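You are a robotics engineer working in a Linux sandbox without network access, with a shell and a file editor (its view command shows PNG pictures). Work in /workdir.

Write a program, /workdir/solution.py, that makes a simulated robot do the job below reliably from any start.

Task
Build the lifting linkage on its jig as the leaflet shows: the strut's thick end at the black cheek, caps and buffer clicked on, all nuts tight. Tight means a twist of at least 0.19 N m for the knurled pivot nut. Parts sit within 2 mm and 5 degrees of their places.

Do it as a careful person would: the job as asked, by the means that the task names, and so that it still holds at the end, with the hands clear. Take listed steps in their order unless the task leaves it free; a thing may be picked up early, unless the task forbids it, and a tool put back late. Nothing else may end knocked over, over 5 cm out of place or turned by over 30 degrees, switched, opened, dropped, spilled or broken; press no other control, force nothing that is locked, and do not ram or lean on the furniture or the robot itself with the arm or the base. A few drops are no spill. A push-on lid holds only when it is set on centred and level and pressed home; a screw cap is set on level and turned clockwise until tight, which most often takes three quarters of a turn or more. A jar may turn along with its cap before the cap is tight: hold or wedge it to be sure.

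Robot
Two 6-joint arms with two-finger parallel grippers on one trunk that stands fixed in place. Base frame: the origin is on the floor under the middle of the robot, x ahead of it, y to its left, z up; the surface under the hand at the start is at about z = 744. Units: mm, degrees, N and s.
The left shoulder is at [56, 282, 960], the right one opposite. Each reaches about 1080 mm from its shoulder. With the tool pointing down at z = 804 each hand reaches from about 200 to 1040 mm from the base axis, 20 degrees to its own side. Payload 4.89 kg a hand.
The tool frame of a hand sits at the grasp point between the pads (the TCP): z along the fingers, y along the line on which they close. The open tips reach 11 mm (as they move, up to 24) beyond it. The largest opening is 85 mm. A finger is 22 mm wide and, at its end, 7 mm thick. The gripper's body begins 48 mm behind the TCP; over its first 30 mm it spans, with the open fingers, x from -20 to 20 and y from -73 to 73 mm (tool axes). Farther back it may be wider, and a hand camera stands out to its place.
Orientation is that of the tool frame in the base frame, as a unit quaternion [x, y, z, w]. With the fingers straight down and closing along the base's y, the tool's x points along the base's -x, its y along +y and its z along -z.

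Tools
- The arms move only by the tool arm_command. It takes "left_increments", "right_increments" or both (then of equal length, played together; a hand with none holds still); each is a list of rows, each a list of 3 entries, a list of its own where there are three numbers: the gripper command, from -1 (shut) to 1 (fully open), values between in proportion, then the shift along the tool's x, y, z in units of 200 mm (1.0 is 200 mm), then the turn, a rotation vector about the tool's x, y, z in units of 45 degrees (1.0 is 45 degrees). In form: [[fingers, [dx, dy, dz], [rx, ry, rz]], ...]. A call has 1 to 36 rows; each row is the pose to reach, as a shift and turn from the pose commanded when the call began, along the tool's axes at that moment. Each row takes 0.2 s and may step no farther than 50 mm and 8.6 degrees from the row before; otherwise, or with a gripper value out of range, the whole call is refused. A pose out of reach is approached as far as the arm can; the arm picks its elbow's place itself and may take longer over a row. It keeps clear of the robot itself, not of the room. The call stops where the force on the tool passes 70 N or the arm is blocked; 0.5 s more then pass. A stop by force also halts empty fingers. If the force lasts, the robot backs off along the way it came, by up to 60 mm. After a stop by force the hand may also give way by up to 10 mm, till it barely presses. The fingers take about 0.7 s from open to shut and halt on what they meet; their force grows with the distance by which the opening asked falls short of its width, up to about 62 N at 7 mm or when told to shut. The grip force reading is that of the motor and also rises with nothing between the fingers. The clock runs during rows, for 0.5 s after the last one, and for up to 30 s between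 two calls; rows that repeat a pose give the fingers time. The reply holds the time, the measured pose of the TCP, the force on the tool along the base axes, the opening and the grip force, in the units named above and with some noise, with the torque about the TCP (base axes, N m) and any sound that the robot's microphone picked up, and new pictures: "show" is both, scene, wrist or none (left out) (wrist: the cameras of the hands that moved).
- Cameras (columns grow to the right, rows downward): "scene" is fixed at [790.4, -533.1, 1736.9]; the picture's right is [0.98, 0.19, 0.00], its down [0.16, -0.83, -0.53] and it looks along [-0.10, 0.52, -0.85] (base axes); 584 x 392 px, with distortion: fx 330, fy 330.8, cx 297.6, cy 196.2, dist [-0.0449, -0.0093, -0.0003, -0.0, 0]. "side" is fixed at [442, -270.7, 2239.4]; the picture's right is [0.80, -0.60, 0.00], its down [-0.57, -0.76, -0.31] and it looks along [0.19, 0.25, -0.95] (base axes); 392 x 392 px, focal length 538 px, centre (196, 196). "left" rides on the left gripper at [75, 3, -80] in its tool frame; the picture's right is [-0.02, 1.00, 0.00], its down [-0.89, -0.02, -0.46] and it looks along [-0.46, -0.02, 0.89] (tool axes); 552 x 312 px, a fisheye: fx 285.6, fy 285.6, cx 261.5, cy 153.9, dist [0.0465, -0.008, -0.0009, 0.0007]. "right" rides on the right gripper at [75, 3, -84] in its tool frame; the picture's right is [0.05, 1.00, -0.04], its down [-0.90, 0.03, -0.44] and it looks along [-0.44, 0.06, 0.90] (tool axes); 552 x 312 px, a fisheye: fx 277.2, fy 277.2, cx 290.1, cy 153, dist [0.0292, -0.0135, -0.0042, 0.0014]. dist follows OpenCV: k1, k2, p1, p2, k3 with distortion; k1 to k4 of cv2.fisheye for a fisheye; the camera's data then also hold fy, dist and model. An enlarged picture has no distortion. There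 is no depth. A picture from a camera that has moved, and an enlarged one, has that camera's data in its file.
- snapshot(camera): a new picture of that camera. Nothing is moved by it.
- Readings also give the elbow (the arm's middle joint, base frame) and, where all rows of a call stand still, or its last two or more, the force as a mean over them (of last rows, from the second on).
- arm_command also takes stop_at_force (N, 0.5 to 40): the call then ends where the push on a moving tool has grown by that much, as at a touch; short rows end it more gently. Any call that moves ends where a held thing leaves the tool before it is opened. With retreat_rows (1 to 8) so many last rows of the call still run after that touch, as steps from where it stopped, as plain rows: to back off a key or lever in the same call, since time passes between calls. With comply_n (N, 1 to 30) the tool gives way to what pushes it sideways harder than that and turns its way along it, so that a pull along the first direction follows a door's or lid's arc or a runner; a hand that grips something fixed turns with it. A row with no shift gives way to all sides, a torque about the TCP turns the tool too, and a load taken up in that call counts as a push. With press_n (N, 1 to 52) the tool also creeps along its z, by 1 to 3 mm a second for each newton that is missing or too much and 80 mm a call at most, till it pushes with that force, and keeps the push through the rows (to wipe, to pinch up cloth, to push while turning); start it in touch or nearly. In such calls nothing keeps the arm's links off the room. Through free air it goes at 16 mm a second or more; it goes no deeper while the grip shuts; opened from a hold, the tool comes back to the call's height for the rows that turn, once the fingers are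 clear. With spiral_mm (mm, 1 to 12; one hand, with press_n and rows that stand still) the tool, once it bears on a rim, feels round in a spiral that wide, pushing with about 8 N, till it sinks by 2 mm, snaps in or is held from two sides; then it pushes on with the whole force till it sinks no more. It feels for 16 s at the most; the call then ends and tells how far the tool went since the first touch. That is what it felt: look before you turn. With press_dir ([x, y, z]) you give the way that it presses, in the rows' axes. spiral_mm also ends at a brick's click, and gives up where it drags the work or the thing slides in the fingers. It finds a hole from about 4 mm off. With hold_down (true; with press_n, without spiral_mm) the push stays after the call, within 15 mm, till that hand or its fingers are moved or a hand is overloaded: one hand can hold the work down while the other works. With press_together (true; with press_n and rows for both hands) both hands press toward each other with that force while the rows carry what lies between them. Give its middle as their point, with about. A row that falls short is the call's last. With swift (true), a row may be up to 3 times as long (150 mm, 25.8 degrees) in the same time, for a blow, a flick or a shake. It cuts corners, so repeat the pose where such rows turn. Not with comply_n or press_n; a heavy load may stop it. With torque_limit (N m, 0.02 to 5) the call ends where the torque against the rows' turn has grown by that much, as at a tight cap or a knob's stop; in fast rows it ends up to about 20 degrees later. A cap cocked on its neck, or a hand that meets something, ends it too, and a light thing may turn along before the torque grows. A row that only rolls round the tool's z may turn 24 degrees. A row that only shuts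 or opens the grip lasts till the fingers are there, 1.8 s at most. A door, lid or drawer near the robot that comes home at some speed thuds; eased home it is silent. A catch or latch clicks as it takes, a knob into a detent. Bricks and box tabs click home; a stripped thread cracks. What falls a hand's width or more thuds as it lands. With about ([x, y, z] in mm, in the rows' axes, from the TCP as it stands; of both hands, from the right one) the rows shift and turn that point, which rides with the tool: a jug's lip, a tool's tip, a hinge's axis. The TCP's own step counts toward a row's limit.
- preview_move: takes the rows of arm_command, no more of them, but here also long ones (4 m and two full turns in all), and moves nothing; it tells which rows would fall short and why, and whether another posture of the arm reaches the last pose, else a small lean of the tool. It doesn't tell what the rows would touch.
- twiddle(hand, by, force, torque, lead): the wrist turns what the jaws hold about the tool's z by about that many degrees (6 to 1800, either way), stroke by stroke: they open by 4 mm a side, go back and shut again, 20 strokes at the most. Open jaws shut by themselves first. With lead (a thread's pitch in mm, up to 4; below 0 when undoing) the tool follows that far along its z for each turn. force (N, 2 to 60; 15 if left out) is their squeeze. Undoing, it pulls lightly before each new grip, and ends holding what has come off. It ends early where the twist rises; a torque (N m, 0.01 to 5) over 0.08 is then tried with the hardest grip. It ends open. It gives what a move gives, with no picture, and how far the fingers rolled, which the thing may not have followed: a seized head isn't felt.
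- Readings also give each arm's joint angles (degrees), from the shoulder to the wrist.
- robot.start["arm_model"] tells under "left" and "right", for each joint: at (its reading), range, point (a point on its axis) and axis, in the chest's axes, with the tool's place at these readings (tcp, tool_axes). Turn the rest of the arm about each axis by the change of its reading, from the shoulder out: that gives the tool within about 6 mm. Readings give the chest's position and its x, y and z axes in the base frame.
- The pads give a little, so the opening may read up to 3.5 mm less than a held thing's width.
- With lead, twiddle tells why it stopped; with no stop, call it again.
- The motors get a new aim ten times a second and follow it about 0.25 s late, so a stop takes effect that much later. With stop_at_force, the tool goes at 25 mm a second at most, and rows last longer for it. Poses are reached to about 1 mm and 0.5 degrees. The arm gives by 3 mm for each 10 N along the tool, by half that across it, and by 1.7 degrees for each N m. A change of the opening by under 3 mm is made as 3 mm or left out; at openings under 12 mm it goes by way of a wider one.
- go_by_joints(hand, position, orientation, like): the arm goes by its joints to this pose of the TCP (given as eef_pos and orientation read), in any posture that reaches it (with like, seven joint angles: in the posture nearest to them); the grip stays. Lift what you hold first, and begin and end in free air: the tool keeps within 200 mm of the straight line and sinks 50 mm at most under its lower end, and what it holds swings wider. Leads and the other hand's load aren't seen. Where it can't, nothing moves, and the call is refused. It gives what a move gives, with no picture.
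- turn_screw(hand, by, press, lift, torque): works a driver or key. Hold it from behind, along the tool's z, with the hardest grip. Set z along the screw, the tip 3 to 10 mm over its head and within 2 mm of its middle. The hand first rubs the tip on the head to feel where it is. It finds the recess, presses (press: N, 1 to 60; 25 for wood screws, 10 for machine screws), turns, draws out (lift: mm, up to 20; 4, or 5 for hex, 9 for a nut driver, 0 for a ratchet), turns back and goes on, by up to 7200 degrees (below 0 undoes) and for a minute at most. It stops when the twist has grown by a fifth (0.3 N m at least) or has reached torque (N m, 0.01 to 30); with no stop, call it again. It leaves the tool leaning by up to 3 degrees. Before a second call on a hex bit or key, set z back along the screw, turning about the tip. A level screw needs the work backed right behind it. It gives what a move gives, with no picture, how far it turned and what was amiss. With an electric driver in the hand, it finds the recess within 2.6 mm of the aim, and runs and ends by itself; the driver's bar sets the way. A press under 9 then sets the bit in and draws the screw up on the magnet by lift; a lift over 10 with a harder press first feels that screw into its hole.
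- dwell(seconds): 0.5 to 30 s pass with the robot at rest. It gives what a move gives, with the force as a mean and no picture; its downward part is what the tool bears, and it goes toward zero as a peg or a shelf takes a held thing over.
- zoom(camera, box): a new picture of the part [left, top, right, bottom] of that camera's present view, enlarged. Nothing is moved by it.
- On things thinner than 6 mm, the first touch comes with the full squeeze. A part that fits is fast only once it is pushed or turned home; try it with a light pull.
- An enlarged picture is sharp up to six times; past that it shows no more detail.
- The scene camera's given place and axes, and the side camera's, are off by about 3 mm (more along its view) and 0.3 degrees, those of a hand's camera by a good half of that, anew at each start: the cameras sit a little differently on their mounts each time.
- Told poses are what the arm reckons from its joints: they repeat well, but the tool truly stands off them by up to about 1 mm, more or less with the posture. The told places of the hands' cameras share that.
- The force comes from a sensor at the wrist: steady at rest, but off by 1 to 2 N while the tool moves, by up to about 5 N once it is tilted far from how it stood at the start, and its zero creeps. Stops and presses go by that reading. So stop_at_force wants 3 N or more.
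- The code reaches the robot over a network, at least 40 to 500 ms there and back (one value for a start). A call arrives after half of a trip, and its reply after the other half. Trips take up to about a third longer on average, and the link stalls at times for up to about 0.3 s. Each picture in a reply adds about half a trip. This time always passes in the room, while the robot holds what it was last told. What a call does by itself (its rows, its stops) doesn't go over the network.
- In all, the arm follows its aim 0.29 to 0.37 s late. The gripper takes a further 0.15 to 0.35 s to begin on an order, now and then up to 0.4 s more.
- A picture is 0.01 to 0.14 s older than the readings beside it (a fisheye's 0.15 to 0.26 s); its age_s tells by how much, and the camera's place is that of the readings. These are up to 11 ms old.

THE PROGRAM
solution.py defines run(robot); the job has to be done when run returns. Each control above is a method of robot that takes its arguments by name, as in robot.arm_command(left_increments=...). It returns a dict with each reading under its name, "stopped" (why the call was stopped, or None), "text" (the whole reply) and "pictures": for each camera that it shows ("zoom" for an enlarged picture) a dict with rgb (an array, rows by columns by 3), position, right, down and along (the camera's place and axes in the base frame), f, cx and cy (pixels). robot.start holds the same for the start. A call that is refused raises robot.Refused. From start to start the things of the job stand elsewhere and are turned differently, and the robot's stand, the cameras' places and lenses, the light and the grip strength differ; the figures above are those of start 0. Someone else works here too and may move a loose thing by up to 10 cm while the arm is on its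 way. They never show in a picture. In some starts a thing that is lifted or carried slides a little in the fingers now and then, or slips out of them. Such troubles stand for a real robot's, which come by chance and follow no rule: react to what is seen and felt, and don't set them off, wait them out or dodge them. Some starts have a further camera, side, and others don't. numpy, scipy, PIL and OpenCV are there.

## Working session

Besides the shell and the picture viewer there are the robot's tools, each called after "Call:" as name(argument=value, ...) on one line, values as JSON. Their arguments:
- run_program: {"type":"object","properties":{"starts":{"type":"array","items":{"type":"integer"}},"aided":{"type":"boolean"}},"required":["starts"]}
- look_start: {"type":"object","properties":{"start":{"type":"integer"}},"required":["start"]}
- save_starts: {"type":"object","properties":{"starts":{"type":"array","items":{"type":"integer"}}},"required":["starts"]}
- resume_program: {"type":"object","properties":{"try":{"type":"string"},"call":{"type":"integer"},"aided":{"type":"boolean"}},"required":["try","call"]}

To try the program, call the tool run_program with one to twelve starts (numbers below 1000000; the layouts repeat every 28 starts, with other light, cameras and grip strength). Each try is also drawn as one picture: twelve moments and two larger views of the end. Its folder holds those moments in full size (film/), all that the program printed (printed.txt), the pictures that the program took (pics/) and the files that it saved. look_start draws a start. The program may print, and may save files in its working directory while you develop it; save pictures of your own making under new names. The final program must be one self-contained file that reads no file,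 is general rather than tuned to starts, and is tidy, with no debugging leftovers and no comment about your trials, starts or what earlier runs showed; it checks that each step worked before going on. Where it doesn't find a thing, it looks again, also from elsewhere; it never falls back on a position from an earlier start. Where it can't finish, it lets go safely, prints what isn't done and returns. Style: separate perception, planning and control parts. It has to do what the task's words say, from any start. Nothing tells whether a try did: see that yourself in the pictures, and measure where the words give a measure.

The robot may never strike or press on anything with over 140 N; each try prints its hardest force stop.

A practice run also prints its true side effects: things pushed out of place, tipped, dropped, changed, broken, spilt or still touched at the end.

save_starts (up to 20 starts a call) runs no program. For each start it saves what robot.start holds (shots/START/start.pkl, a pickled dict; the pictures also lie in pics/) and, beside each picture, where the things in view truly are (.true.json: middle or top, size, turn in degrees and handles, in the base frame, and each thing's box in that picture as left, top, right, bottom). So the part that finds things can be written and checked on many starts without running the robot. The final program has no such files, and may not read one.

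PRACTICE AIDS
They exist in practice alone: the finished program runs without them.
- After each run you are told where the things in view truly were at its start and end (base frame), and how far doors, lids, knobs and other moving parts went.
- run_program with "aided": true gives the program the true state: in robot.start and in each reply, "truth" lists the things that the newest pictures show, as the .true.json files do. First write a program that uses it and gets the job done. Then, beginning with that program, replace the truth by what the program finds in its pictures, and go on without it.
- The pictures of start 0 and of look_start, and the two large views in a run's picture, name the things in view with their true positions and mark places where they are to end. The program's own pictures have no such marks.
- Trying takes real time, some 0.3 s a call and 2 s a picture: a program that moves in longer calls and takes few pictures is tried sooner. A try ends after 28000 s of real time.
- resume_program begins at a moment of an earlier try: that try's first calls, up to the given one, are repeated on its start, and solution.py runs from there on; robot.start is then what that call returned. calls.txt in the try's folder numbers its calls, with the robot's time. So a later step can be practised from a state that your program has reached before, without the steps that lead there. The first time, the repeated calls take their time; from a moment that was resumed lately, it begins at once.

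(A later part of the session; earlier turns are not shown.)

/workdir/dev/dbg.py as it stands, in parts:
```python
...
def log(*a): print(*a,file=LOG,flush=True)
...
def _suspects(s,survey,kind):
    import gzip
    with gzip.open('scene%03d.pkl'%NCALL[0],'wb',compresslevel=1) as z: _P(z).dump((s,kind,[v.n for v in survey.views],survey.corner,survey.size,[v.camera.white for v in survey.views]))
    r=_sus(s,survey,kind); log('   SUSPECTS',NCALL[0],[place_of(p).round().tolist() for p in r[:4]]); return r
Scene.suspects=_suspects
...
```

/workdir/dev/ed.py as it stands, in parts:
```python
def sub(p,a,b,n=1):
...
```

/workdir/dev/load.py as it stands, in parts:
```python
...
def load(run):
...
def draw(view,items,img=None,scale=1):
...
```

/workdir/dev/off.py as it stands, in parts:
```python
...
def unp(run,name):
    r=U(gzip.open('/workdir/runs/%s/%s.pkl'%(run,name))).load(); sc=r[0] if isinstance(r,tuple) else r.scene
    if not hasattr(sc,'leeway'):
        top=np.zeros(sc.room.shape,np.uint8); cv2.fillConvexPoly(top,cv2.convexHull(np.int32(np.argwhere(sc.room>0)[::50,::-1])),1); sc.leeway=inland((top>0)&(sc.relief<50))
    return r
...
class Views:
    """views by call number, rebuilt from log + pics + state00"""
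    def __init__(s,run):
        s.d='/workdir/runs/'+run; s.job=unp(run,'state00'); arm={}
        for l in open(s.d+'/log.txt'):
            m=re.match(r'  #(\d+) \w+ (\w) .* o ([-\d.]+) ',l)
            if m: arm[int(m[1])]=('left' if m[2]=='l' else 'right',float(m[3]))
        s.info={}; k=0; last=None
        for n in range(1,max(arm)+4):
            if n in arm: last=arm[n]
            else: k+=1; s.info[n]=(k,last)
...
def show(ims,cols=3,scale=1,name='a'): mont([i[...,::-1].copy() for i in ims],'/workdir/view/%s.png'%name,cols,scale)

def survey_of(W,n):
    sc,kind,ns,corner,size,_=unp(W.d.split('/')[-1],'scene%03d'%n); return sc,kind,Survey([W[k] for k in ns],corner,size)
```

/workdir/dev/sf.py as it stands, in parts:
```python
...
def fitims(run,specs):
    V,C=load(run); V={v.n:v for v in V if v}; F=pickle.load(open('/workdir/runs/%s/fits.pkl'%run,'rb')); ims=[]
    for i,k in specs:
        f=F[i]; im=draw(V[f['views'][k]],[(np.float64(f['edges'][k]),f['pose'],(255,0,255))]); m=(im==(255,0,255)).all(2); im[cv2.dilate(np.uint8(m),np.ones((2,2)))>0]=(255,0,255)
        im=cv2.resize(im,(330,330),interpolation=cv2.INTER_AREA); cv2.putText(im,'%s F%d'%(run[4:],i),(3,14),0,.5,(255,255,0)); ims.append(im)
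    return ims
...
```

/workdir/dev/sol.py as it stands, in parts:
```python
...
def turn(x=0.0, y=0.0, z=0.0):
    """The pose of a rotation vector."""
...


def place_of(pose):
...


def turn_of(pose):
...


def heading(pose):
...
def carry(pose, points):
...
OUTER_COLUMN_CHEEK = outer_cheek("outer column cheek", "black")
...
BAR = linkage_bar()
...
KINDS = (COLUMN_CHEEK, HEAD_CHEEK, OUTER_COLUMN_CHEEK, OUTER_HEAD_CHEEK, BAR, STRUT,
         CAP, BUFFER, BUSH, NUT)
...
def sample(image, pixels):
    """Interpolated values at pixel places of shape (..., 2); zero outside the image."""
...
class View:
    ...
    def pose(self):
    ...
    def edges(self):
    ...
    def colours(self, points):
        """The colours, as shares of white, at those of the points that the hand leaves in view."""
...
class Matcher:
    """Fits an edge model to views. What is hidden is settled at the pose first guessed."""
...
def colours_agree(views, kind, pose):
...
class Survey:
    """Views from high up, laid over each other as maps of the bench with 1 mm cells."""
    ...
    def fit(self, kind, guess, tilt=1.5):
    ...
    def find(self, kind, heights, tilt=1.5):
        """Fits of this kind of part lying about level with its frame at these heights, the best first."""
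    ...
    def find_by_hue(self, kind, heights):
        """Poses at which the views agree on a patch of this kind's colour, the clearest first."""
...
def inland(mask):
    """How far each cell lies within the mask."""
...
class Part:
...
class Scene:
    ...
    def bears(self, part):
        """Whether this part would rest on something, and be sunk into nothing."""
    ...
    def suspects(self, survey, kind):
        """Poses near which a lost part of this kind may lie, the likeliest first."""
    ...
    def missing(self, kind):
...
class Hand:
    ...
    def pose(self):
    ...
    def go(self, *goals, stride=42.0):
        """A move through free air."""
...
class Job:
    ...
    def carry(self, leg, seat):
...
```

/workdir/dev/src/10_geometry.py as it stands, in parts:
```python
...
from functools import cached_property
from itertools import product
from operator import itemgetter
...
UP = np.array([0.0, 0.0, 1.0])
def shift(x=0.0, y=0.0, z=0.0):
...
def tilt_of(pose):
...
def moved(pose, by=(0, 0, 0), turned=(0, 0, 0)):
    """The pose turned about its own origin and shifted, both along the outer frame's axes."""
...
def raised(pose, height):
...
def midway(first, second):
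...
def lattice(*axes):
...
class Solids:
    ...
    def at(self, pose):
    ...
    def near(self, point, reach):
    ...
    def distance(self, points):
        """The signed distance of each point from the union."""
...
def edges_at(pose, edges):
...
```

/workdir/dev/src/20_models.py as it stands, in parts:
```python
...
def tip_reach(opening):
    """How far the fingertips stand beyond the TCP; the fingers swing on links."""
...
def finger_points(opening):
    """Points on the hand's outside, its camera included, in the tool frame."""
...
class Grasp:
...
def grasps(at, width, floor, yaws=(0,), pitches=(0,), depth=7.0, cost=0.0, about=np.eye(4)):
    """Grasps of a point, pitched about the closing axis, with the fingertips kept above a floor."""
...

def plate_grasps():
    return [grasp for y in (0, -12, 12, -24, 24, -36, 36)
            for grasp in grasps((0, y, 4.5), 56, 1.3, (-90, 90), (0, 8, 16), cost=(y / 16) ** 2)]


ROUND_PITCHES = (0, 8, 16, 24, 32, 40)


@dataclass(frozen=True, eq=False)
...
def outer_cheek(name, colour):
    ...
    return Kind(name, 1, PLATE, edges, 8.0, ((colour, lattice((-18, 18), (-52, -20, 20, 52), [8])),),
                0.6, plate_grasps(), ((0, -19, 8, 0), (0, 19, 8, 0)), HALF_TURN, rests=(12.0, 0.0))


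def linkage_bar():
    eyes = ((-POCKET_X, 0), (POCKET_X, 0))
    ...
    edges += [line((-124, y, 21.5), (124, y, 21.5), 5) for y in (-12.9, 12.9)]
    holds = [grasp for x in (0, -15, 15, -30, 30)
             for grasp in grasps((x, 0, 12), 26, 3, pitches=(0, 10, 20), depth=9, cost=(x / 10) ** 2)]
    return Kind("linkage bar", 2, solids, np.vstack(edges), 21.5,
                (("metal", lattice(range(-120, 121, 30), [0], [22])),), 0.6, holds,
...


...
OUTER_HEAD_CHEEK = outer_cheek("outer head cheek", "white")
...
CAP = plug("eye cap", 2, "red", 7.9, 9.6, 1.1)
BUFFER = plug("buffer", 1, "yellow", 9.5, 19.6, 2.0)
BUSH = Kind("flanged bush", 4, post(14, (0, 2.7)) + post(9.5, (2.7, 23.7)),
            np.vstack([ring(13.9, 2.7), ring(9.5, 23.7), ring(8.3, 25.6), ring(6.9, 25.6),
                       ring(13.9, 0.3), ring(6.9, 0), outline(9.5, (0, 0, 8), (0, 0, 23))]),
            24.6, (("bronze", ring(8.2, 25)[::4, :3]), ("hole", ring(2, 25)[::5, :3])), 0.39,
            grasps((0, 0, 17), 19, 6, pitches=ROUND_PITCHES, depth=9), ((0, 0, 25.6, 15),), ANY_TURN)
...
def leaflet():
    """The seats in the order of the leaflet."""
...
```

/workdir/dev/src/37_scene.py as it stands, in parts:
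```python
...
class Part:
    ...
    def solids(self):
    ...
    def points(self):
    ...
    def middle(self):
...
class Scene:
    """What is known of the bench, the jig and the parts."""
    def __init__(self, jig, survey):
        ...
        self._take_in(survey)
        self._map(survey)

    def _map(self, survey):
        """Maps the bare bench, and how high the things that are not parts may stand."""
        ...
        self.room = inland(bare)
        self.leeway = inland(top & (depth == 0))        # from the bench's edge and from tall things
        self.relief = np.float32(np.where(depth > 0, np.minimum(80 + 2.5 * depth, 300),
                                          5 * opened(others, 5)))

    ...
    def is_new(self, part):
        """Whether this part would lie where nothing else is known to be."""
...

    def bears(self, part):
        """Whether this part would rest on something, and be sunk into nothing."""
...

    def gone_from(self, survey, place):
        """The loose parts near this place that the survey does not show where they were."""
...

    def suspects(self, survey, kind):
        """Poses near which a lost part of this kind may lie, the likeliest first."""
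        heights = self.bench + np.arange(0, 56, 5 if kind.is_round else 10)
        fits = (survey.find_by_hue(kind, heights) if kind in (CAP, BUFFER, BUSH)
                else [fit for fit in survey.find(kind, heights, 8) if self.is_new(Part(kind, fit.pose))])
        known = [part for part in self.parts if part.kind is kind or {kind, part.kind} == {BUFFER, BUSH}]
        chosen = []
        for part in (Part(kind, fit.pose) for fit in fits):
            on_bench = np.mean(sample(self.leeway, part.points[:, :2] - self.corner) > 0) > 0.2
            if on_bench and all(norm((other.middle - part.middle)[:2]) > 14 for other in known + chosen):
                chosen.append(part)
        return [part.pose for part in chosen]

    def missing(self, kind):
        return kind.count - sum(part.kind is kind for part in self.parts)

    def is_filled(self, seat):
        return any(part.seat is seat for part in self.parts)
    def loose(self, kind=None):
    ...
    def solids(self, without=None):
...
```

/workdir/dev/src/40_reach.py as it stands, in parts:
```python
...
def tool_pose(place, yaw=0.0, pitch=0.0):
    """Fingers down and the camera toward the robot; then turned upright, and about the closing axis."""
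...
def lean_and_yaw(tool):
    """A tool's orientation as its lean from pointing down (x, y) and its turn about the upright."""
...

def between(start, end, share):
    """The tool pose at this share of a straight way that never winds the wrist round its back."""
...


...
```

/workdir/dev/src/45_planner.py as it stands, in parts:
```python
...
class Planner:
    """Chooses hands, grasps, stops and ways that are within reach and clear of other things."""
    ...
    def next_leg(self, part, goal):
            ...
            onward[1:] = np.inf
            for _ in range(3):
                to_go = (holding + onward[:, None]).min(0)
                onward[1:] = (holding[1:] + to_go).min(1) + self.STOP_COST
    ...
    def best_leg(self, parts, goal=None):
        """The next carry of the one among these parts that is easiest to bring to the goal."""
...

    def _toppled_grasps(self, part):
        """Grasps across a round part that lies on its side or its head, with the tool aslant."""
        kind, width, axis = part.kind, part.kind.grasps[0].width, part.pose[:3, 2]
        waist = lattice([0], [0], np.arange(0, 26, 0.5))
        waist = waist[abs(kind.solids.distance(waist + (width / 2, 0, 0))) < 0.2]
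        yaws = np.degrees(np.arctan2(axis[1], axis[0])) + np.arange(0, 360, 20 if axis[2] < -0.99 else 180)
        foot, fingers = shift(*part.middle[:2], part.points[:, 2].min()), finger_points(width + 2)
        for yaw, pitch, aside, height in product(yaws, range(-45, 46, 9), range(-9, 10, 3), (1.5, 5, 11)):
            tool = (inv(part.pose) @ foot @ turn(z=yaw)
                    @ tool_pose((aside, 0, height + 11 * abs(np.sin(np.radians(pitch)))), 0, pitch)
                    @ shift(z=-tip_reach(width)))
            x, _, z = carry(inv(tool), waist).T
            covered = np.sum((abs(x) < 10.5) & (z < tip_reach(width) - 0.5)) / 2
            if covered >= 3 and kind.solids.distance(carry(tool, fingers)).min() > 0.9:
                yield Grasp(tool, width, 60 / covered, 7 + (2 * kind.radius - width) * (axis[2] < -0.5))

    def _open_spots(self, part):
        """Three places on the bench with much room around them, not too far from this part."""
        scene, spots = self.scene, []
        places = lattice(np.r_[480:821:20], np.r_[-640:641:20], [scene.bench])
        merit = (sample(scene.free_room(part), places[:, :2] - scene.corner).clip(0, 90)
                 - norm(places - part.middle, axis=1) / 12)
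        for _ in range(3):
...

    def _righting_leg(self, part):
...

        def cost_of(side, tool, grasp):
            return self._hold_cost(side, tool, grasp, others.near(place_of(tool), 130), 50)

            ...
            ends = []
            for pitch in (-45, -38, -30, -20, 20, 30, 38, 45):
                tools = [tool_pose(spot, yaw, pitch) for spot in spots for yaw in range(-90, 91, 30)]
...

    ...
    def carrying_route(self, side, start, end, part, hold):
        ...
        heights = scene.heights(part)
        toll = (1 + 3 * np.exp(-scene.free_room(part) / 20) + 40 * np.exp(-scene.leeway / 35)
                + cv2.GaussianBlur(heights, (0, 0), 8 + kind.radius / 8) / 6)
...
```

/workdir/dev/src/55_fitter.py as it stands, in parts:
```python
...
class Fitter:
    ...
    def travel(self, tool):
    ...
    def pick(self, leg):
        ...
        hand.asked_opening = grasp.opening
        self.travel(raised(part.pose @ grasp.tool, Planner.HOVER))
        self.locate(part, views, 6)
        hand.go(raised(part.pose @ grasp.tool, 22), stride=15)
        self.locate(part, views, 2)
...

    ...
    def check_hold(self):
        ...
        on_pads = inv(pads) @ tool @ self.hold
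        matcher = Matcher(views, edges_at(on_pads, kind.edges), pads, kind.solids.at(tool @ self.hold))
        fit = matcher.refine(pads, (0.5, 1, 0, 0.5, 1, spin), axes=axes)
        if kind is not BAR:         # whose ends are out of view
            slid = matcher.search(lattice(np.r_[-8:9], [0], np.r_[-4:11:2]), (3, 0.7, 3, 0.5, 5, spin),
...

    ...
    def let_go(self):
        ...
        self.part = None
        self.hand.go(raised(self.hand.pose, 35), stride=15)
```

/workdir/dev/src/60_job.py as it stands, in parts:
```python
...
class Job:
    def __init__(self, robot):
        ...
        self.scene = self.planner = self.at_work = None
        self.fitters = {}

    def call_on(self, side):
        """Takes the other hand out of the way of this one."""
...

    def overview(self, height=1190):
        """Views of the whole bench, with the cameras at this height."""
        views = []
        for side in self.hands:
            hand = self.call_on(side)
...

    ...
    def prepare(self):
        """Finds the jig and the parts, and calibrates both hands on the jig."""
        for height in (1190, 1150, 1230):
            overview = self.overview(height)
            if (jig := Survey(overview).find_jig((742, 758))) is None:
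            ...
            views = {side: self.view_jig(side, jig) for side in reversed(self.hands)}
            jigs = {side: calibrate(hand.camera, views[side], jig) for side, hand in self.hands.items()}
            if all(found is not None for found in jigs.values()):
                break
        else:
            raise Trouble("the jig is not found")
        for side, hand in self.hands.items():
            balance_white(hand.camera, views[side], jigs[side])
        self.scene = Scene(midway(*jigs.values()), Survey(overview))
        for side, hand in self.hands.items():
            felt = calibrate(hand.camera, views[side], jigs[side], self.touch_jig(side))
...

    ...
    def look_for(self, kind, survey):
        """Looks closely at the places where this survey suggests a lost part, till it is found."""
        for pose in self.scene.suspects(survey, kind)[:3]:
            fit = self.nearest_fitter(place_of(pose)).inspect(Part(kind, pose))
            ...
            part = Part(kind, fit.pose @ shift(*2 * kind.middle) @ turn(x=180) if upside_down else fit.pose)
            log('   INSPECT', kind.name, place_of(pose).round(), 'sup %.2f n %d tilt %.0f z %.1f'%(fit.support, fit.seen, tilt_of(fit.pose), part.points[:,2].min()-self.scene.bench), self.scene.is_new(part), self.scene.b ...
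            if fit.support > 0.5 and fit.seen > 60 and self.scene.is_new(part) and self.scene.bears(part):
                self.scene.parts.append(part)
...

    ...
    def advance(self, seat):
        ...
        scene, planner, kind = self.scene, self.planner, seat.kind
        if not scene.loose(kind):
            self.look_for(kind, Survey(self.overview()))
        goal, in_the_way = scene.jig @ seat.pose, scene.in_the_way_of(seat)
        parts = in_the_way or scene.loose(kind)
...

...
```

View /workdir/view/a.png

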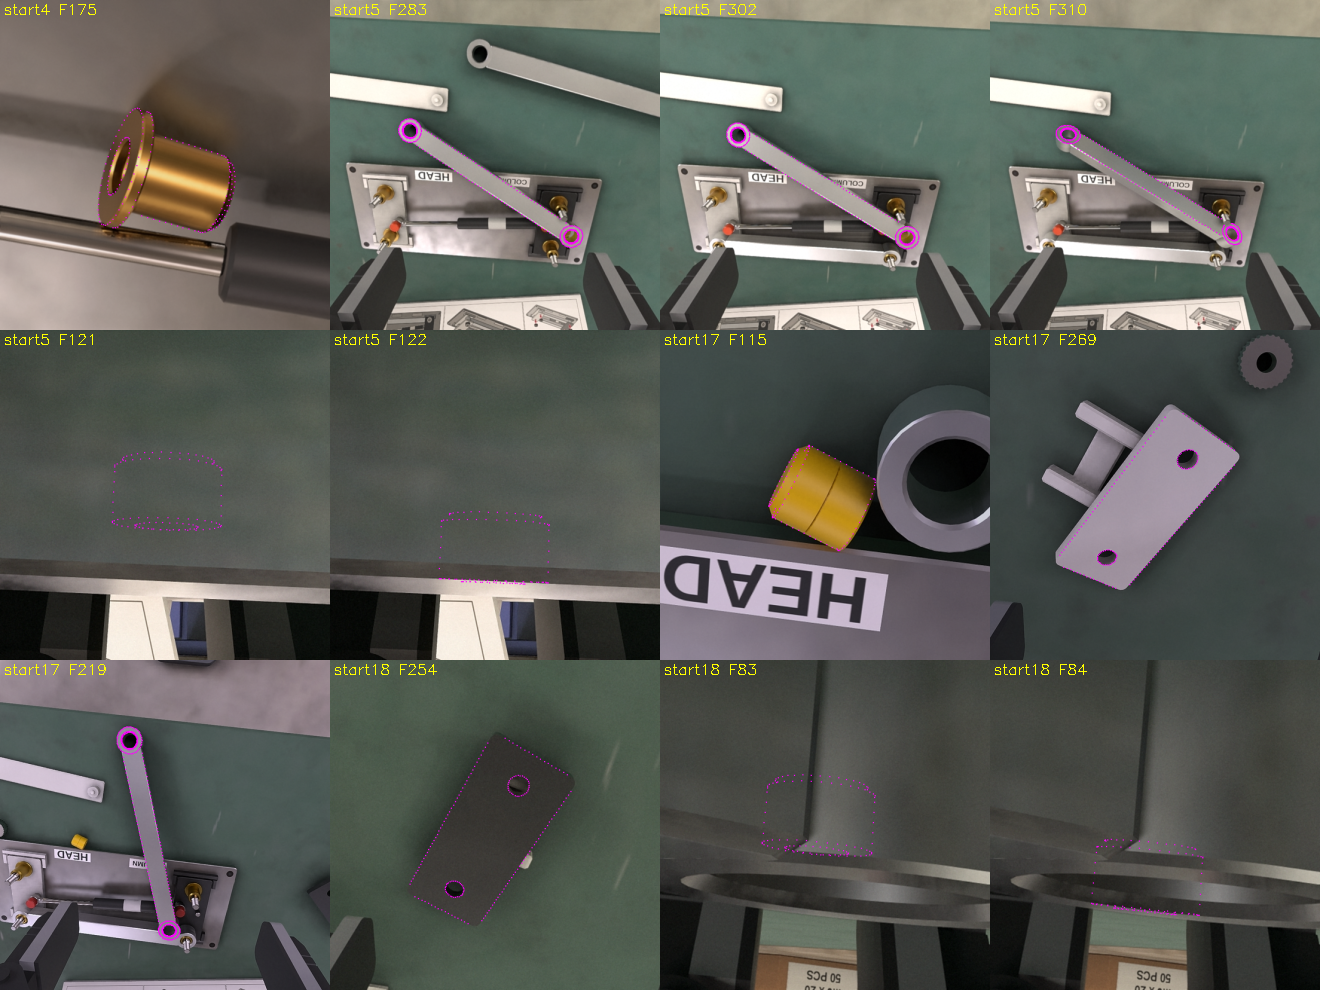

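```bash
cd /workdir/dev && cat > t8.py <<'E'
from off import *
W=Views('020_start17'); F=pickle.load(open(W.d+'/fits.pkl','rb')); true=F[219]['pose']; print(place_of(true),heading(true),turn_of(turn(z=-heading(true))@true))
ns=[int(l.split()[1]) for l in open(W.d+'/log.txt') if 'SUSPECTS' in l]
for n in ns:
    if unp('020_start17','scene%03d'%n)[1] is not BAR: continue
    sc,kind,S=survey_of(W,n); su=sc.suspects(S,kind)
    print(n,len(S.views),[(int(norm((place_of(p)-place_of(true))[:2])),int((heading(p)-heading(true)+90)%180-90),'%.2f'%S.fit(kind,p,8).support,int(sc.bears(Part(kind,p)))) for p in su[:8]], 'true %.2f'%S.fit(kind,true,8).support, colours_agree(S.views,kind,true))
    if len(S.views)==3: show([draw(v,[(kind.edges,true,(255,0,255))]) for v in S.views],3,0.6); break
W=Views('020_start18'); S=Survey([W[n] for n in sorted(W.info)[2:14]]); sc=W.job.scene
for k in KINDS: print(k.name,sc.missing(k),k.least_support,['%.2f'%f.support for f in S.find(k,sc.bench+np.array(k.rests))[:k.count+2]])
true=pickle.load(open(W.d+'/fits.pkl','rb'))[254]['pose']; k=OUTER_COLUMN_CHEEK; print(S.fit(k,true).support,colours_agree(S.views,k,true),np.median(np.vstack([v.colours(carry(true,k.footing)) for v in S.views]),axis=0))
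E
python3 t8.py
```

```text
[626.27 -47.74 767.23] 15.516310383229474 [-1.81 -8.06 -0.13]
474 3 [(308, -11, '0.63', 0), (306, -24, '0.62', 0), (275, -66, '0.59', 0), (247, -48, '0.59', 0), (301, -37, '0.59', 0), (290, -52, '0.58', 0), (38, -20, '0.63', 1), (220, 24, '0.58', 0)] true 0.12 True
pinned column cheek 0 0.52 ['0.64', '0.45', '0.42']
pinned head cheek 0 0.52 ['0.68', '0.58', '0.38']
outer column cheek 1 0.6 ['0.58', '0.52', '0.50']
outer head cheek 0 0.6 ['0.88', '0.72', '0.72']
linkage bar 0 0.6 ['0.73', '0.72', '0.43', '0.42']
gas strut 0 0.42 ['0.70', '0.56', '0.31']
eye cap 0 0.56 ['0.76', '0.72']
buffer 0 0.56 ['0.77']
flanged bush 0 0.39 ['0.59', '0.58', '0.57', '0.51']
knurled pivot nut 0 0.63 ['0.90', '0.90', '0.87', '0.85', '0.53', '0.52']
0.5814014341479858 True [0.24 0.24 0.24]
```

View /workdir/view/a.png

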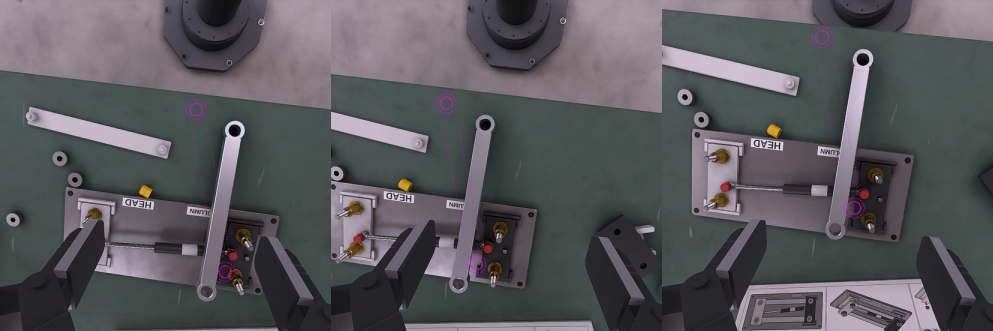

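```bash
cd /workdir/dev && python3 - <<'E'
from ed import *
# scene
between('37_scene.py','    def bears(','    def gone_from','''    def misfit(self, part):
        """By how many mm this part would float in the air or be sunk into something."""
        gap = self.solids().distance(part.points).min()
        over_bench = part.points[:, 2].min() - self.bench
        stand = 22 if sample(self.relief, part.points[:, :2] - self.corner).any() else 0
        return max(-gap, -over_bench, min(gap, over_bench - stand), 0)

''')
between('37_scene.py','    def suspects(','    def missing','''    def suspects(self, survey, kind):
        """Poses near which a lost part of this kind may lie, the likeliest first."""
        heights = self.bench + np.arange(0, 56, 5 if kind.is_round else 10)
        if kind in (CAP, BUFFER, BUSH):
            fits = survey.find_by_hue(kind, heights)
        else:
            fits = [fit for fit in survey.find(kind, heights, 8) if self.is_new(Part(kind, fit.pose))]
            fits.sort(key=lambda fit: self.misfit(Part(kind, fit.pose)) / 60 - fit.support)
        known = [part for part in self.parts if part.kind is kind or {kind, part.kind} == {BUFFER, BUSH}]
        chosen = []
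        for part in (Part(kind, fit.pose) for fit in fits):
            on_bench = sample(self.leeway, part.points[:, :2] - self.corner).min() > -min(kind.radius + 10, 40)
            if on_bench and all(norm((other.middle - part.middle)[:2]) > 14 for other in known + chosen):
                chosen.append(part)
        return [part.pose for part in chosen]

''')
sub('37_scene.py','''        self.leeway = inland(top & (depth == 0))        # from the bench's edge and from tall things
''','''        self.leeway = inland(top & (depth == 0)) - inland(~top) - depth     # from its edge and tall things
''')
sub('45_planner.py','np.exp(-scene.leeway / 35)','np.exp(-scene.leeway.clip(0) / 35)')
sub('37_scene.py','self._map(survey)','self.map_bench(survey)')
sub('37_scene.py','def _map(','def map_bench(')
sub('20_models.py','''                0.6, plate_grasps(),''','''                0.55, plate_grasps(),''')
# job
sub('60_job.py','''        self.scene = Scene(midway(*jigs.values()), Survey(overview))
        self.planner =''','''        survey = Survey(overview)
        self.scene = Scene(midway(*jigs.values()), survey)
        self.planner =''')
sub('60_job.py','''                        for side, hand in self.hands.items()}

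    def nearest''','''                        for side, hand in self.hands.items()}
        for kind in KINDS:
            for _ in range(self.scene.missing(kind)):
                self.look_for(kind, survey)
        self.scene.map_bench(survey)

    def nearest''')
sub('60_job.py','self.scene.bears(part))','self.scene.misfit(part)<3.5)')
sub('60_job.py','self.scene.bears(part):','self.scene.misfit(part) < 3.5:')
sub('60_job.py','self.scene.suspects(survey, kind)[:3]','self.scene.suspects(survey, kind)[:4]')
sub('60_job.py','''        if not scene.loose(kind):
            self.look_for(kind, Survey(self.overview()))
''','''        if scene.missing(kind):
            survey = Survey(self.overview())
            self.look_for(kind, survey)
            scene.map_bench(survey)
''')
sub('60_job.py','''    def overview(self, height=1190):
        """Views of the whole bench, with the cameras at this height."""
        views = []
''','''    def overview(self):
        """Views of the whole bench, each time from another height."""
        views, height = [], next(self.camera_heights)
''')
sub('60_job.py','''        for height in (1190, 1150, 1230):
            overview = self.overview(height)''','''        for _ in range(3):
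            overview = self.overview()''')
sub('60_job.py','''        self.fitters = {}
''','''        self.fitters = {}
        self.camera_heights = cycle((1190, 1160, 1220))
''')
sub('10_geometry.py','import product','import cycle, product')
# approach in the pads' plane
sub('40_reach.py','''def between(''','''def backed_off(tool, distance):
    """The tool moved as nearly upward as it can be while a part stays between its pads."""
    way = UP - tool[2, 1] * tool[:3, 1]
    return moved(tool, distance * way / norm(way))


def between(''')
sub('55_fitter.py','''        self.travel(raised(part.pose @ grasp.tool, Planner.HOVER))''','''        self.travel(raised(backed_off(part.pose @ grasp.tool, 22), Planner.HOVER - 22))''')
sub('55_fitter.py','''hand.go(raised(part.pose @ grasp.tool, 22), stride=15)''','''hand.go(backed_off(part.pose @ grasp.tool, 22), stride=15)''')
sub('55_fitter.py','''self.hand.go(raised(self.hand.pose, 35), stride=15)''','''self.hand.go(backed_off(self.hand.pose, 35), stride=15)''')
sub('55_fitter.py','''        matcher = Matcher(views, edges_at(on_pads, kind.edges), pads, kind.solids.at(tool @ self.hold))
''','''        screens = self.scene.solids(without=self.part).near(place_of(tool), 90) + kind.solids.at(tool @ self.hold)
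        matcher = Matcher(views, edges_at(on_pads, kind.edges), pads, screens)
''')
sub('55_fitter.py','''        if kind is not BAR:         # whose''','''        if fit.seen < 35:
            return
        if kind is not BAR:         # whose''')
# grasps for tilted things
between('20_models.py','def plate_grasps','ROUND_PITCHES','''def plate_grasps():
    """Grasps across a cheek; the shallow ones serve where it leans with one edge on the bench."""
    return [grasp for y in (0, -12, 12, -24, 24, -36, 36)
            for floor, pitches, cost in ((1.3, (0, 8, 16), 0), (4.2, (0,), 20))
            for grasp in grasps((0, y, 4.5), 56, floor, (-90, 90), pitches, cost=cost + (y / 16) ** 2)]


''')
sub('20_models.py','''    holds = [grasp for x in (0, -15, 15, -30, 30)
             for grasp in grasps((x, 0, 12), 26, 3, pitches=(0, 10, 20), depth=9, cost=(x / 10) ** 2)]
''','''    holds = [grasp for x in (0, -15, 15, -30, 30, -45, 45)
             for floor, pitches, cost in ((3, (0, 10, 20), 0), (12, (0,), 20))
             for grasp in grasps((x, 0, 12), 26, floor, (0,), pitches, 9, cost + (x / 10) ** 2)]
''')
between('45_planner.py','    def _toppled_grasps','    def _open_spots','''    def _toppled_grasps(self, part):
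        """Grasps of a round part that lies on its side or its head: across it, or by its two ends."""
        kind, width, axis = part.kind, part.kind.grasps[0].width, part.pose[:3, 2]
        waist = lattice([0], [0], np.arange(0, 26, 0.5))
        waist = waist[abs(kind.solids.distance(waist + (width / 2, 0, 0))) < 0.2]
        yaws = np.degrees(np.arctan2(axis[1], axis[0])) + np.arange(0, 360, 20 if axis[2] < -0.99 else 180)
        foot, fingers = shift(*part.middle[:2], part.points[:, 2].min()), finger_points(width + 2)
        slack = 7 + (2 * kind.radius - width if axis[2] < -0.5 else 0)
        for yaw, pitch, aside, height in product(yaws, range(-36, 55, 9), range(-9, 10, 3), (1.5, 5, 11)):
            tool = (inv(part.pose) @ foot @ turn(z=yaw)
                    @ tool_pose((aside, 0, height + 11 * abs(np.sin(np.radians(pitch)))), 0, pitch)
                    @ shift(z=-tip_reach(width)))
            x, _, z = carry(inv(tool), waist).T
            covered = np.sum((abs(x) < 10.5) & (z < tip_reach(width) - 0.5)) / 2
            if covered >= 3 and kind.solids.distance(carry(tool, fingers)).min() > 0.9:
                yield Grasp(tool, width, 60 / covered, slack)
        length, (x, y, _) = kind.edges[:, 2].max(), part.pose[2, :3]
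        for depth in (4, -width / 6):
            yield from grasps((0, 0, length / 2), length, -99, (-90, 90), (0, 20), depth, 20 - depth,
                              turn(z=np.degrees(np.arctan2(y, x))) @ turn(y=90))

''')
sub('45_planner.py','(-45, -38, -30, -20, 20, 30, 38, 45)','(-38, -30, -20, 0, 20, 30, 38, 46, 54)')
sub('45_planner.py','others.near(place_of(tool), 130), 50)','others.near(place_of(tool), 130), 55)')
s=open('off.py').read()
s=s.replace("if not hasattr(sc,'leeway'):","if not hasattr(sc,'leeway') or sc.leeway.min()==0:").replace("sc.leeway=inland((top>0)&(sc.relief<50))","sc.leeway=inland((top>0)&(sc.relief<50))-inland(top==0)-inland(sc.relief>50)")
open('off.py','w').write(s)
E
python3 build.py dbg drop; cat > t8.py <<'E'
from off import *
def desc(l,sc):
    if not l: return None
    p=l.part; return (p.kind.name,l.side,'cost',round(l.cost),'w',l.grasp.width,lean_and_yaw(p.pose@l.taken_as@l.grasp.tool).round(),lean_and_yaw(l.goal@l.grasp.tool).round(),place_of(l.goal).round(),round(tilt_of(l.goal)),round(carry(l.goal,p.kind.skin)[:,2].min()-sc.bench,1))
if __name__=='__main__':
  W=Views('020_start17'); sc,kind,S=survey_of(W,474); print([(place_of(p).round(),round(heading(p))) for p in sc.suspects(S,kind)[:3]])
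  for run,st,k,F in (('020_start4',9,BUSH,None),('020_start17',6,BUFFER,None),('020_start17',13,OUTER_HEAD_CHEEK,269),('020_start5',4,CAP,None),('020_start18',4,CAP,None),('020_start5',11,BAR,310)):
    job=unp(run,'state%02d'%st); sc=job.scene; p=sc.loose(k)[0]
    if F: p.pose=pickle.load(open('/workdir/runs/'+run+'/fits.pkl','rb'))[F]['pose']
    t=time.time(); print(run,desc(job.planner.best_leg([p],sc.jig@leaflet()[st].pose),sc),'%.1fs'%(time.time()-t))
  W=Views('020_start18'); S=Survey([W[n] for n in sorted(W.info)[2:14]]); sc=W.job.scene; print([place_of(p).round() for p in sc.suspects(S,OUTER_COLUMN_CHEEK)[:3]])
E
python3 t8.py
```

```text
[(array([659., -27., 778.]), 175), (array([772., 100., 796.]), 100), (array([490., 121., 755.]), 103)]
020_start4 None 0.4s
020_start17 ('buffer', 'right', 'cost', 151, 'w', np.float64(19.6), array([ -0.,   0., -24.]), array([ 0., -0.,  0.]), array([ 620., -430.,  755.]), 90, np.float64(0.0)) 0.9s
020_start17 ('outer head cheek', 'right', 'cost', 25, 'w', 56, array([-16.,  11., -33.]), array([-0., -0., -2.]), array([ 738., -257.,  789.]), 0, np.float64(43.6)) 0.2s
020_start5 ('eye cap', 'left', 'cost', 61, 'w', 15.8, array([-53.,  -9., 100.]), array([ -0., -30.,   0.]), array([633., 460., 752.]), 97, np.float64(0.7)) 2.2s
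020_start18 ('eye cap', 'right', 'cost', 55, 'w', 15.8, array([ 51.,  17., -71.]), array([  0., -30.,   0.]), array([774.,  60., 756.]), 96, np.float64(3.7)) 2.8s
020_start5 None 0.2s
[array([865., 141., 753.]), array([ 958., -250.,  750.]), array([ 966., -220.,  744.])]
```

```bash
cd /workdir && ls && wc -l dev/src/* solution.py
```

```text
dev
log.txt
pics
runs
shots
solution.py
start0
tools
view
   191 dev/src/10_geometry.py
   275 dev/src/20_models.py
   308 dev/src/30_perception.py
   129 dev/src/35_survey.py
   156 dev/src/37_scene.py
    74 dev/src/40_reach.py
   260 dev/src/45_planner.py
   120 dev/src/50_control.py
   256 dev/src/55_fitter.py
   231 dev/src/60_job.py
  2151 solution.py
  4151 total
```

```bash
cd /workdir && cat dev/src/60_job.py
```

```text
# ======================================================================================
# The job
# ======================================================================================

class Job:
    def __init__(self, robot):
        self.hands = {side: Hand(robot, side) for side in ("left", "right")}
        self.todo = leaflet()
        self.scene = self.planner = self.at_work = None
        self.fitters = {}
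        self.camera_heights = cycle((1190, 1160, 1220))

    def call_on(self, side):
        """Takes the other hand out of the way of this one."""
        for hand in self.hands.values():
            rest = tool_pose((420, hand.sign * 560, 1090))
            if hand.side != side and norm(place_of(hand.pose) - place_of(rest)) > 20:
                hand.move(raised(hand.pose, 30), moved(hand.pose, (-60, 0, 70)), rest)
        self.at_work = side
        return self.hands.get(side)

    def overview(self):
        """Views of the whole bench, each time from another height."""
        views, height = [], next(self.camera_heights)
        for side in self.hands:
            hand = self.call_on(side)
            hand.asked_opening = FULL_OPENING
            for x, pitch, ys in ((540, 18, (550, 330, 110)), (710, 8, (110, 330, 550))):
                for y in ys:
                    tool = tool_pose((0, 0, 0), pitch=pitch)
                    hand.move(moved(tool, (x, hand.sign * y, height) - place_of(tool @ hand.camera.mount)), rest=2)
                    views.append(hand.look_ahead())
        return views

    def view_jig(self, side, jig):
        """Views of the jig from several sides, by which to calibrate this hand's camera."""
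        hand, views = self.call_on(side), []
        end = np.sign(jig[1, 0]) * hand.sign
        pocket, middle = shift(end * POCKET_X), shift(end * 50, -20)
        for spot, yaw, most_pitch in ((pocket, 0, 15), (pocket, -70, 0), (pocket, 0, -20),
                                      (pocket, 70, 0), (middle, 0, 0)):
            if tools := hand.reach.viewpoints(hand.camera.mount, place_of(jig @ spot), 260, yaw, most_pitch):
                hand.move(tools[0], rest=2)
                views.append(hand.look(carry(jig @ spot, lattice((-80, 0, 80), (-80, 0, 80), [0]))))
        return views

    def touch_jig(self, side):
        """The height at which this hand feels a bare spot of the jig, if it reaches one."""
        hand, scene = self.call_on(side), self.scene
        spots = carry(scene.jig, lattice((-185, -75, -40, 0, 40, 75, 185), (0, -35, 35), [tip_reach(0)]))
        things = JIG_GUIDES.at(scene.jig) + union(part.solids for part in scene.parts)
        tools = [tool for tool in map(tool_pose, spots[norm(spots - place_of(scene.jig), axis=1).argsort()])
                 if things.distance(carry(tool, finger_points(0))).min() > 10]
        tool = max(tools, key=lambda tool: min(hand.reach.spare(raised(tool, 80)), 120), default=None)
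        if tool is None or hand.reach.spare(raised(tool, 80)) < 5:
            return None
        hand.asked_opening = 0
        hand.go(raised(tool, 75), raised(tool, 20))
        if not hand.feel(raised(tool, -8), 4):
            raise Trouble("the jig is not felt where it was seen")
        hand.press(3)
        height = hand.pose[2, 3] - tip_reach(0)
        hand.go(raised(tool, 80))
        return height if abs(height - scene.jig[2, 3]) < 4 else None

    def prepare(self):
        """Finds the jig and the parts, and calibrates both hands on the jig."""
        for _ in range(3):
            overview = self.overview()
            if (jig := Survey(overview).find_jig((742, 758))) is None:
                continue
            views = {side: self.view_jig(side, jig) for side in reversed(self.hands)}
            jigs = {side: calibrate(hand.camera, views[side], jig) for side, hand in self.hands.items()}
            if all(found is not None for found in jigs.values()):
                break
        else:
            raise Trouble("the jig is not found")
        for side, hand in self.hands.items():
            balance_white(hand.camera, views[side], jigs[side])
        self.scene = Scene(midway(*jigs.values()), Survey(overview))
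        for side, hand in self.hands.items():
            felt = calibrate(hand.camera, views[side], jigs[side], self.touch_jig(side))
            jigs[side] = jigs[side] if felt is None else felt
        survey = Survey(overview)
        self.scene = Scene(midway(*jigs.values()), survey)
        self.planner = Planner(self.scene, {side: hand.reach for side, hand in self.hands.items()})
        self.fitters = {side: Fitter(hand, self.scene, self.planner, jigs[side])
                        for side, hand in self.hands.items()}
        for kind in KINDS:
            for _ in range(self.scene.missing(kind)):
                self.look_for(kind, survey)
        self.scene.map_bench(survey)

    def nearest_fitter(self, place):
        spare = {side: hand.reach.spare(tool_pose((max(place[0], 520), place[1], 900)))
                 for side, hand in self.hands.items()}
        side = self.at_work if spare.get(self.at_work, 0) > 100 else max(spare, key=spare.get)
        self.call_on(side)
        return self.fitters[side]

    def look_for(self, kind, survey):
        """Looks closely at the places where this survey suggests a lost part, till it is found."""
        for pose in self.scene.suspects(survey, kind)[:4]:
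            fit = self.nearest_fitter(place_of(pose)).inspect(Part(kind, pose))
            upside_down = kind is NUT and fit.pose[2, 2] < 0
            part = Part(kind, fit.pose @ shift(*2 * kind.middle) @ turn(x=180) if upside_down else fit.pose)
            log('   INSPECT', kind.name, place_of(pose).round(), 'sup %.2f n %d tilt %.0f z %.1f'%(fit.support, fit.seen, tilt_of(fit.pose), part.points[:,2].min()-self.scene.bench), self.scene.is_new(part), self.scene.misfit(part)<3.5)
            if fit.support > 0.5 and fit.seen > 60 and self.scene.is_new(part) and self.scene.misfit(part) < 3.5:
                self.scene.parts.append(part)
                return

    def find_anew(self, part):
        """Searches around a part whose place is in doubt, for it and for what it may have knocked aside."""
        place = part.middle
        survey = Survey(self.nearest_fitter(place).look_around(place), place[:2] - 280, (560, 560))
        self.scene.parts.remove(part)
        knocked = self.scene.gone_from(survey, place)
        for other in knocked:
            log('   KNOCKED', other.kind.name, other.middle.round())
            self.scene.parts.remove(other)
        for lost in (part, *knocked):
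            self.look_for(lost.kind, survey)

    def advance(self, seat):
        """Takes the next step toward filling this seat."""
        scene, planner, kind = self.scene, self.planner, seat.kind
        if scene.missing(kind):
            survey = Survey(self.overview())
            self.look_for(kind, survey)
            scene.map_bench(survey)
        goal, in_the_way = scene.jig @ seat.pose, scene.in_the_way_of(seat)
        parts = in_the_way or scene.loose(kind)
        if len(in_the_way) > 1 or in_the_way and parts[0].kind is not kind:
            leg = planner.best_leg(parts)
        elif in_the_way and parts[0].is_over(goal) and kind is not NUT:
            parts[0].pose, parts[0].seat = goal, seat
            return self.push_down(parts[0])
        else:
            leg = planner.best_leg(parts, goal)
        leg = leg or planner.best_leg(scene.crowding(parts))
        if leg is None:
            scene.felt = Solids()
            raise Trouble(f"no {kind.name} is found within reach")
        return self.carry(leg, seat)

    def carry(self, leg, seat):
        self.call_on(leg.side)
        fitter, part = self.fitters[leg.side], leg.part
        try:
            if not fitter.pick(leg):
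                return
            fitter.lift()
            if leg.is_last:
                is_down = fitter.insert(leg, seat) and fitter.looks_seated(part)
            else:
                fitter.set_down(leg.goal)
        except Trouble:
            self.recover(part, fitter)
            raise
        if leg.is_last and not is_down:
            self.push_down(part)
        elif part.kind.is_round and tilt_of(part.pose) > 3:
            self.find_anew(part)

    def push_down(self, part):
        """Pushes on each end of a part with the fingertips, and so feels whether it is right down."""
        for _ in range(3):
            gaps = []
            for *point, opening in part.kind.pushes:
                if push := self.planner.push(part, carry(part.pose, point), opening):
                    side, tool = push
                    self.call_on(side)
                    gaps.append(self.fitters[side].push(tool, opening, part.seat))
            log('   pushed', np.array(gaps))
            if gaps and min(gaps) < -2:
                self.find_anew(part)
                raise Trouble("it is not in its seat")
            if gaps and max(gaps) < 1.5:
                return
        raise Trouble("it does not go right down")

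    def recover(self, part, fitter):
        """Frees the hand, and finds anew a part whose place is in doubt."""
        hand = fitter.hand
        if fitter.is_holding and part.seat is None:
            with suppress(Trouble):
                hand.go(raised(hand.pose, 40), stride=10)
                fitter.set_down(part.pose)
        if fitter.part is not None:
            if fitter.is_holding:
                hand.feel(raised(hand.pose, -150), 6)
            part.pose = part.pose if part.seat else hand.pose @ fitter.hold
            fitter.let_go()
        if part.seat is None:
            self.find_anew(part)

    def build(self, seat):
        trouble = Trouble("there is no way to its seat")
        for _ in range(14):
            try:
                self.advance(seat)
            except Trouble as error:
                trouble = error
                if self.scene.is_filled(seat) or any(fitter.part for fitter in self.fitters.values()):
                    break
            if self.scene.is_filled(seat):
                return
        raise trouble

    def withdraw(self):
        """Leaves both hands empty and well clear of the work."""
        for fitter in self.fitters.values():
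            if fitter.part is not None:
                fitter.hand.feel(raised(fitter.hand.pose, -150), 6)
                fitter.hand.set_fingers(fitter.grasp.opening)
                fitter.hand.move(raised(fitter.hand.pose, 70), stride=15)
        self.call_on(None)

    def run(self):
        try:
            self.prepare()
            while self.todo:
                self.build(self.todo[0])
                self.todo.pop(0)
        except Trouble as trouble:
            print(f"Stopped: {trouble}. Not done: {', '.join(map(str, self.todo))}.")
        self.withdraw()


def run(robot):
    Job(robot).run()
```

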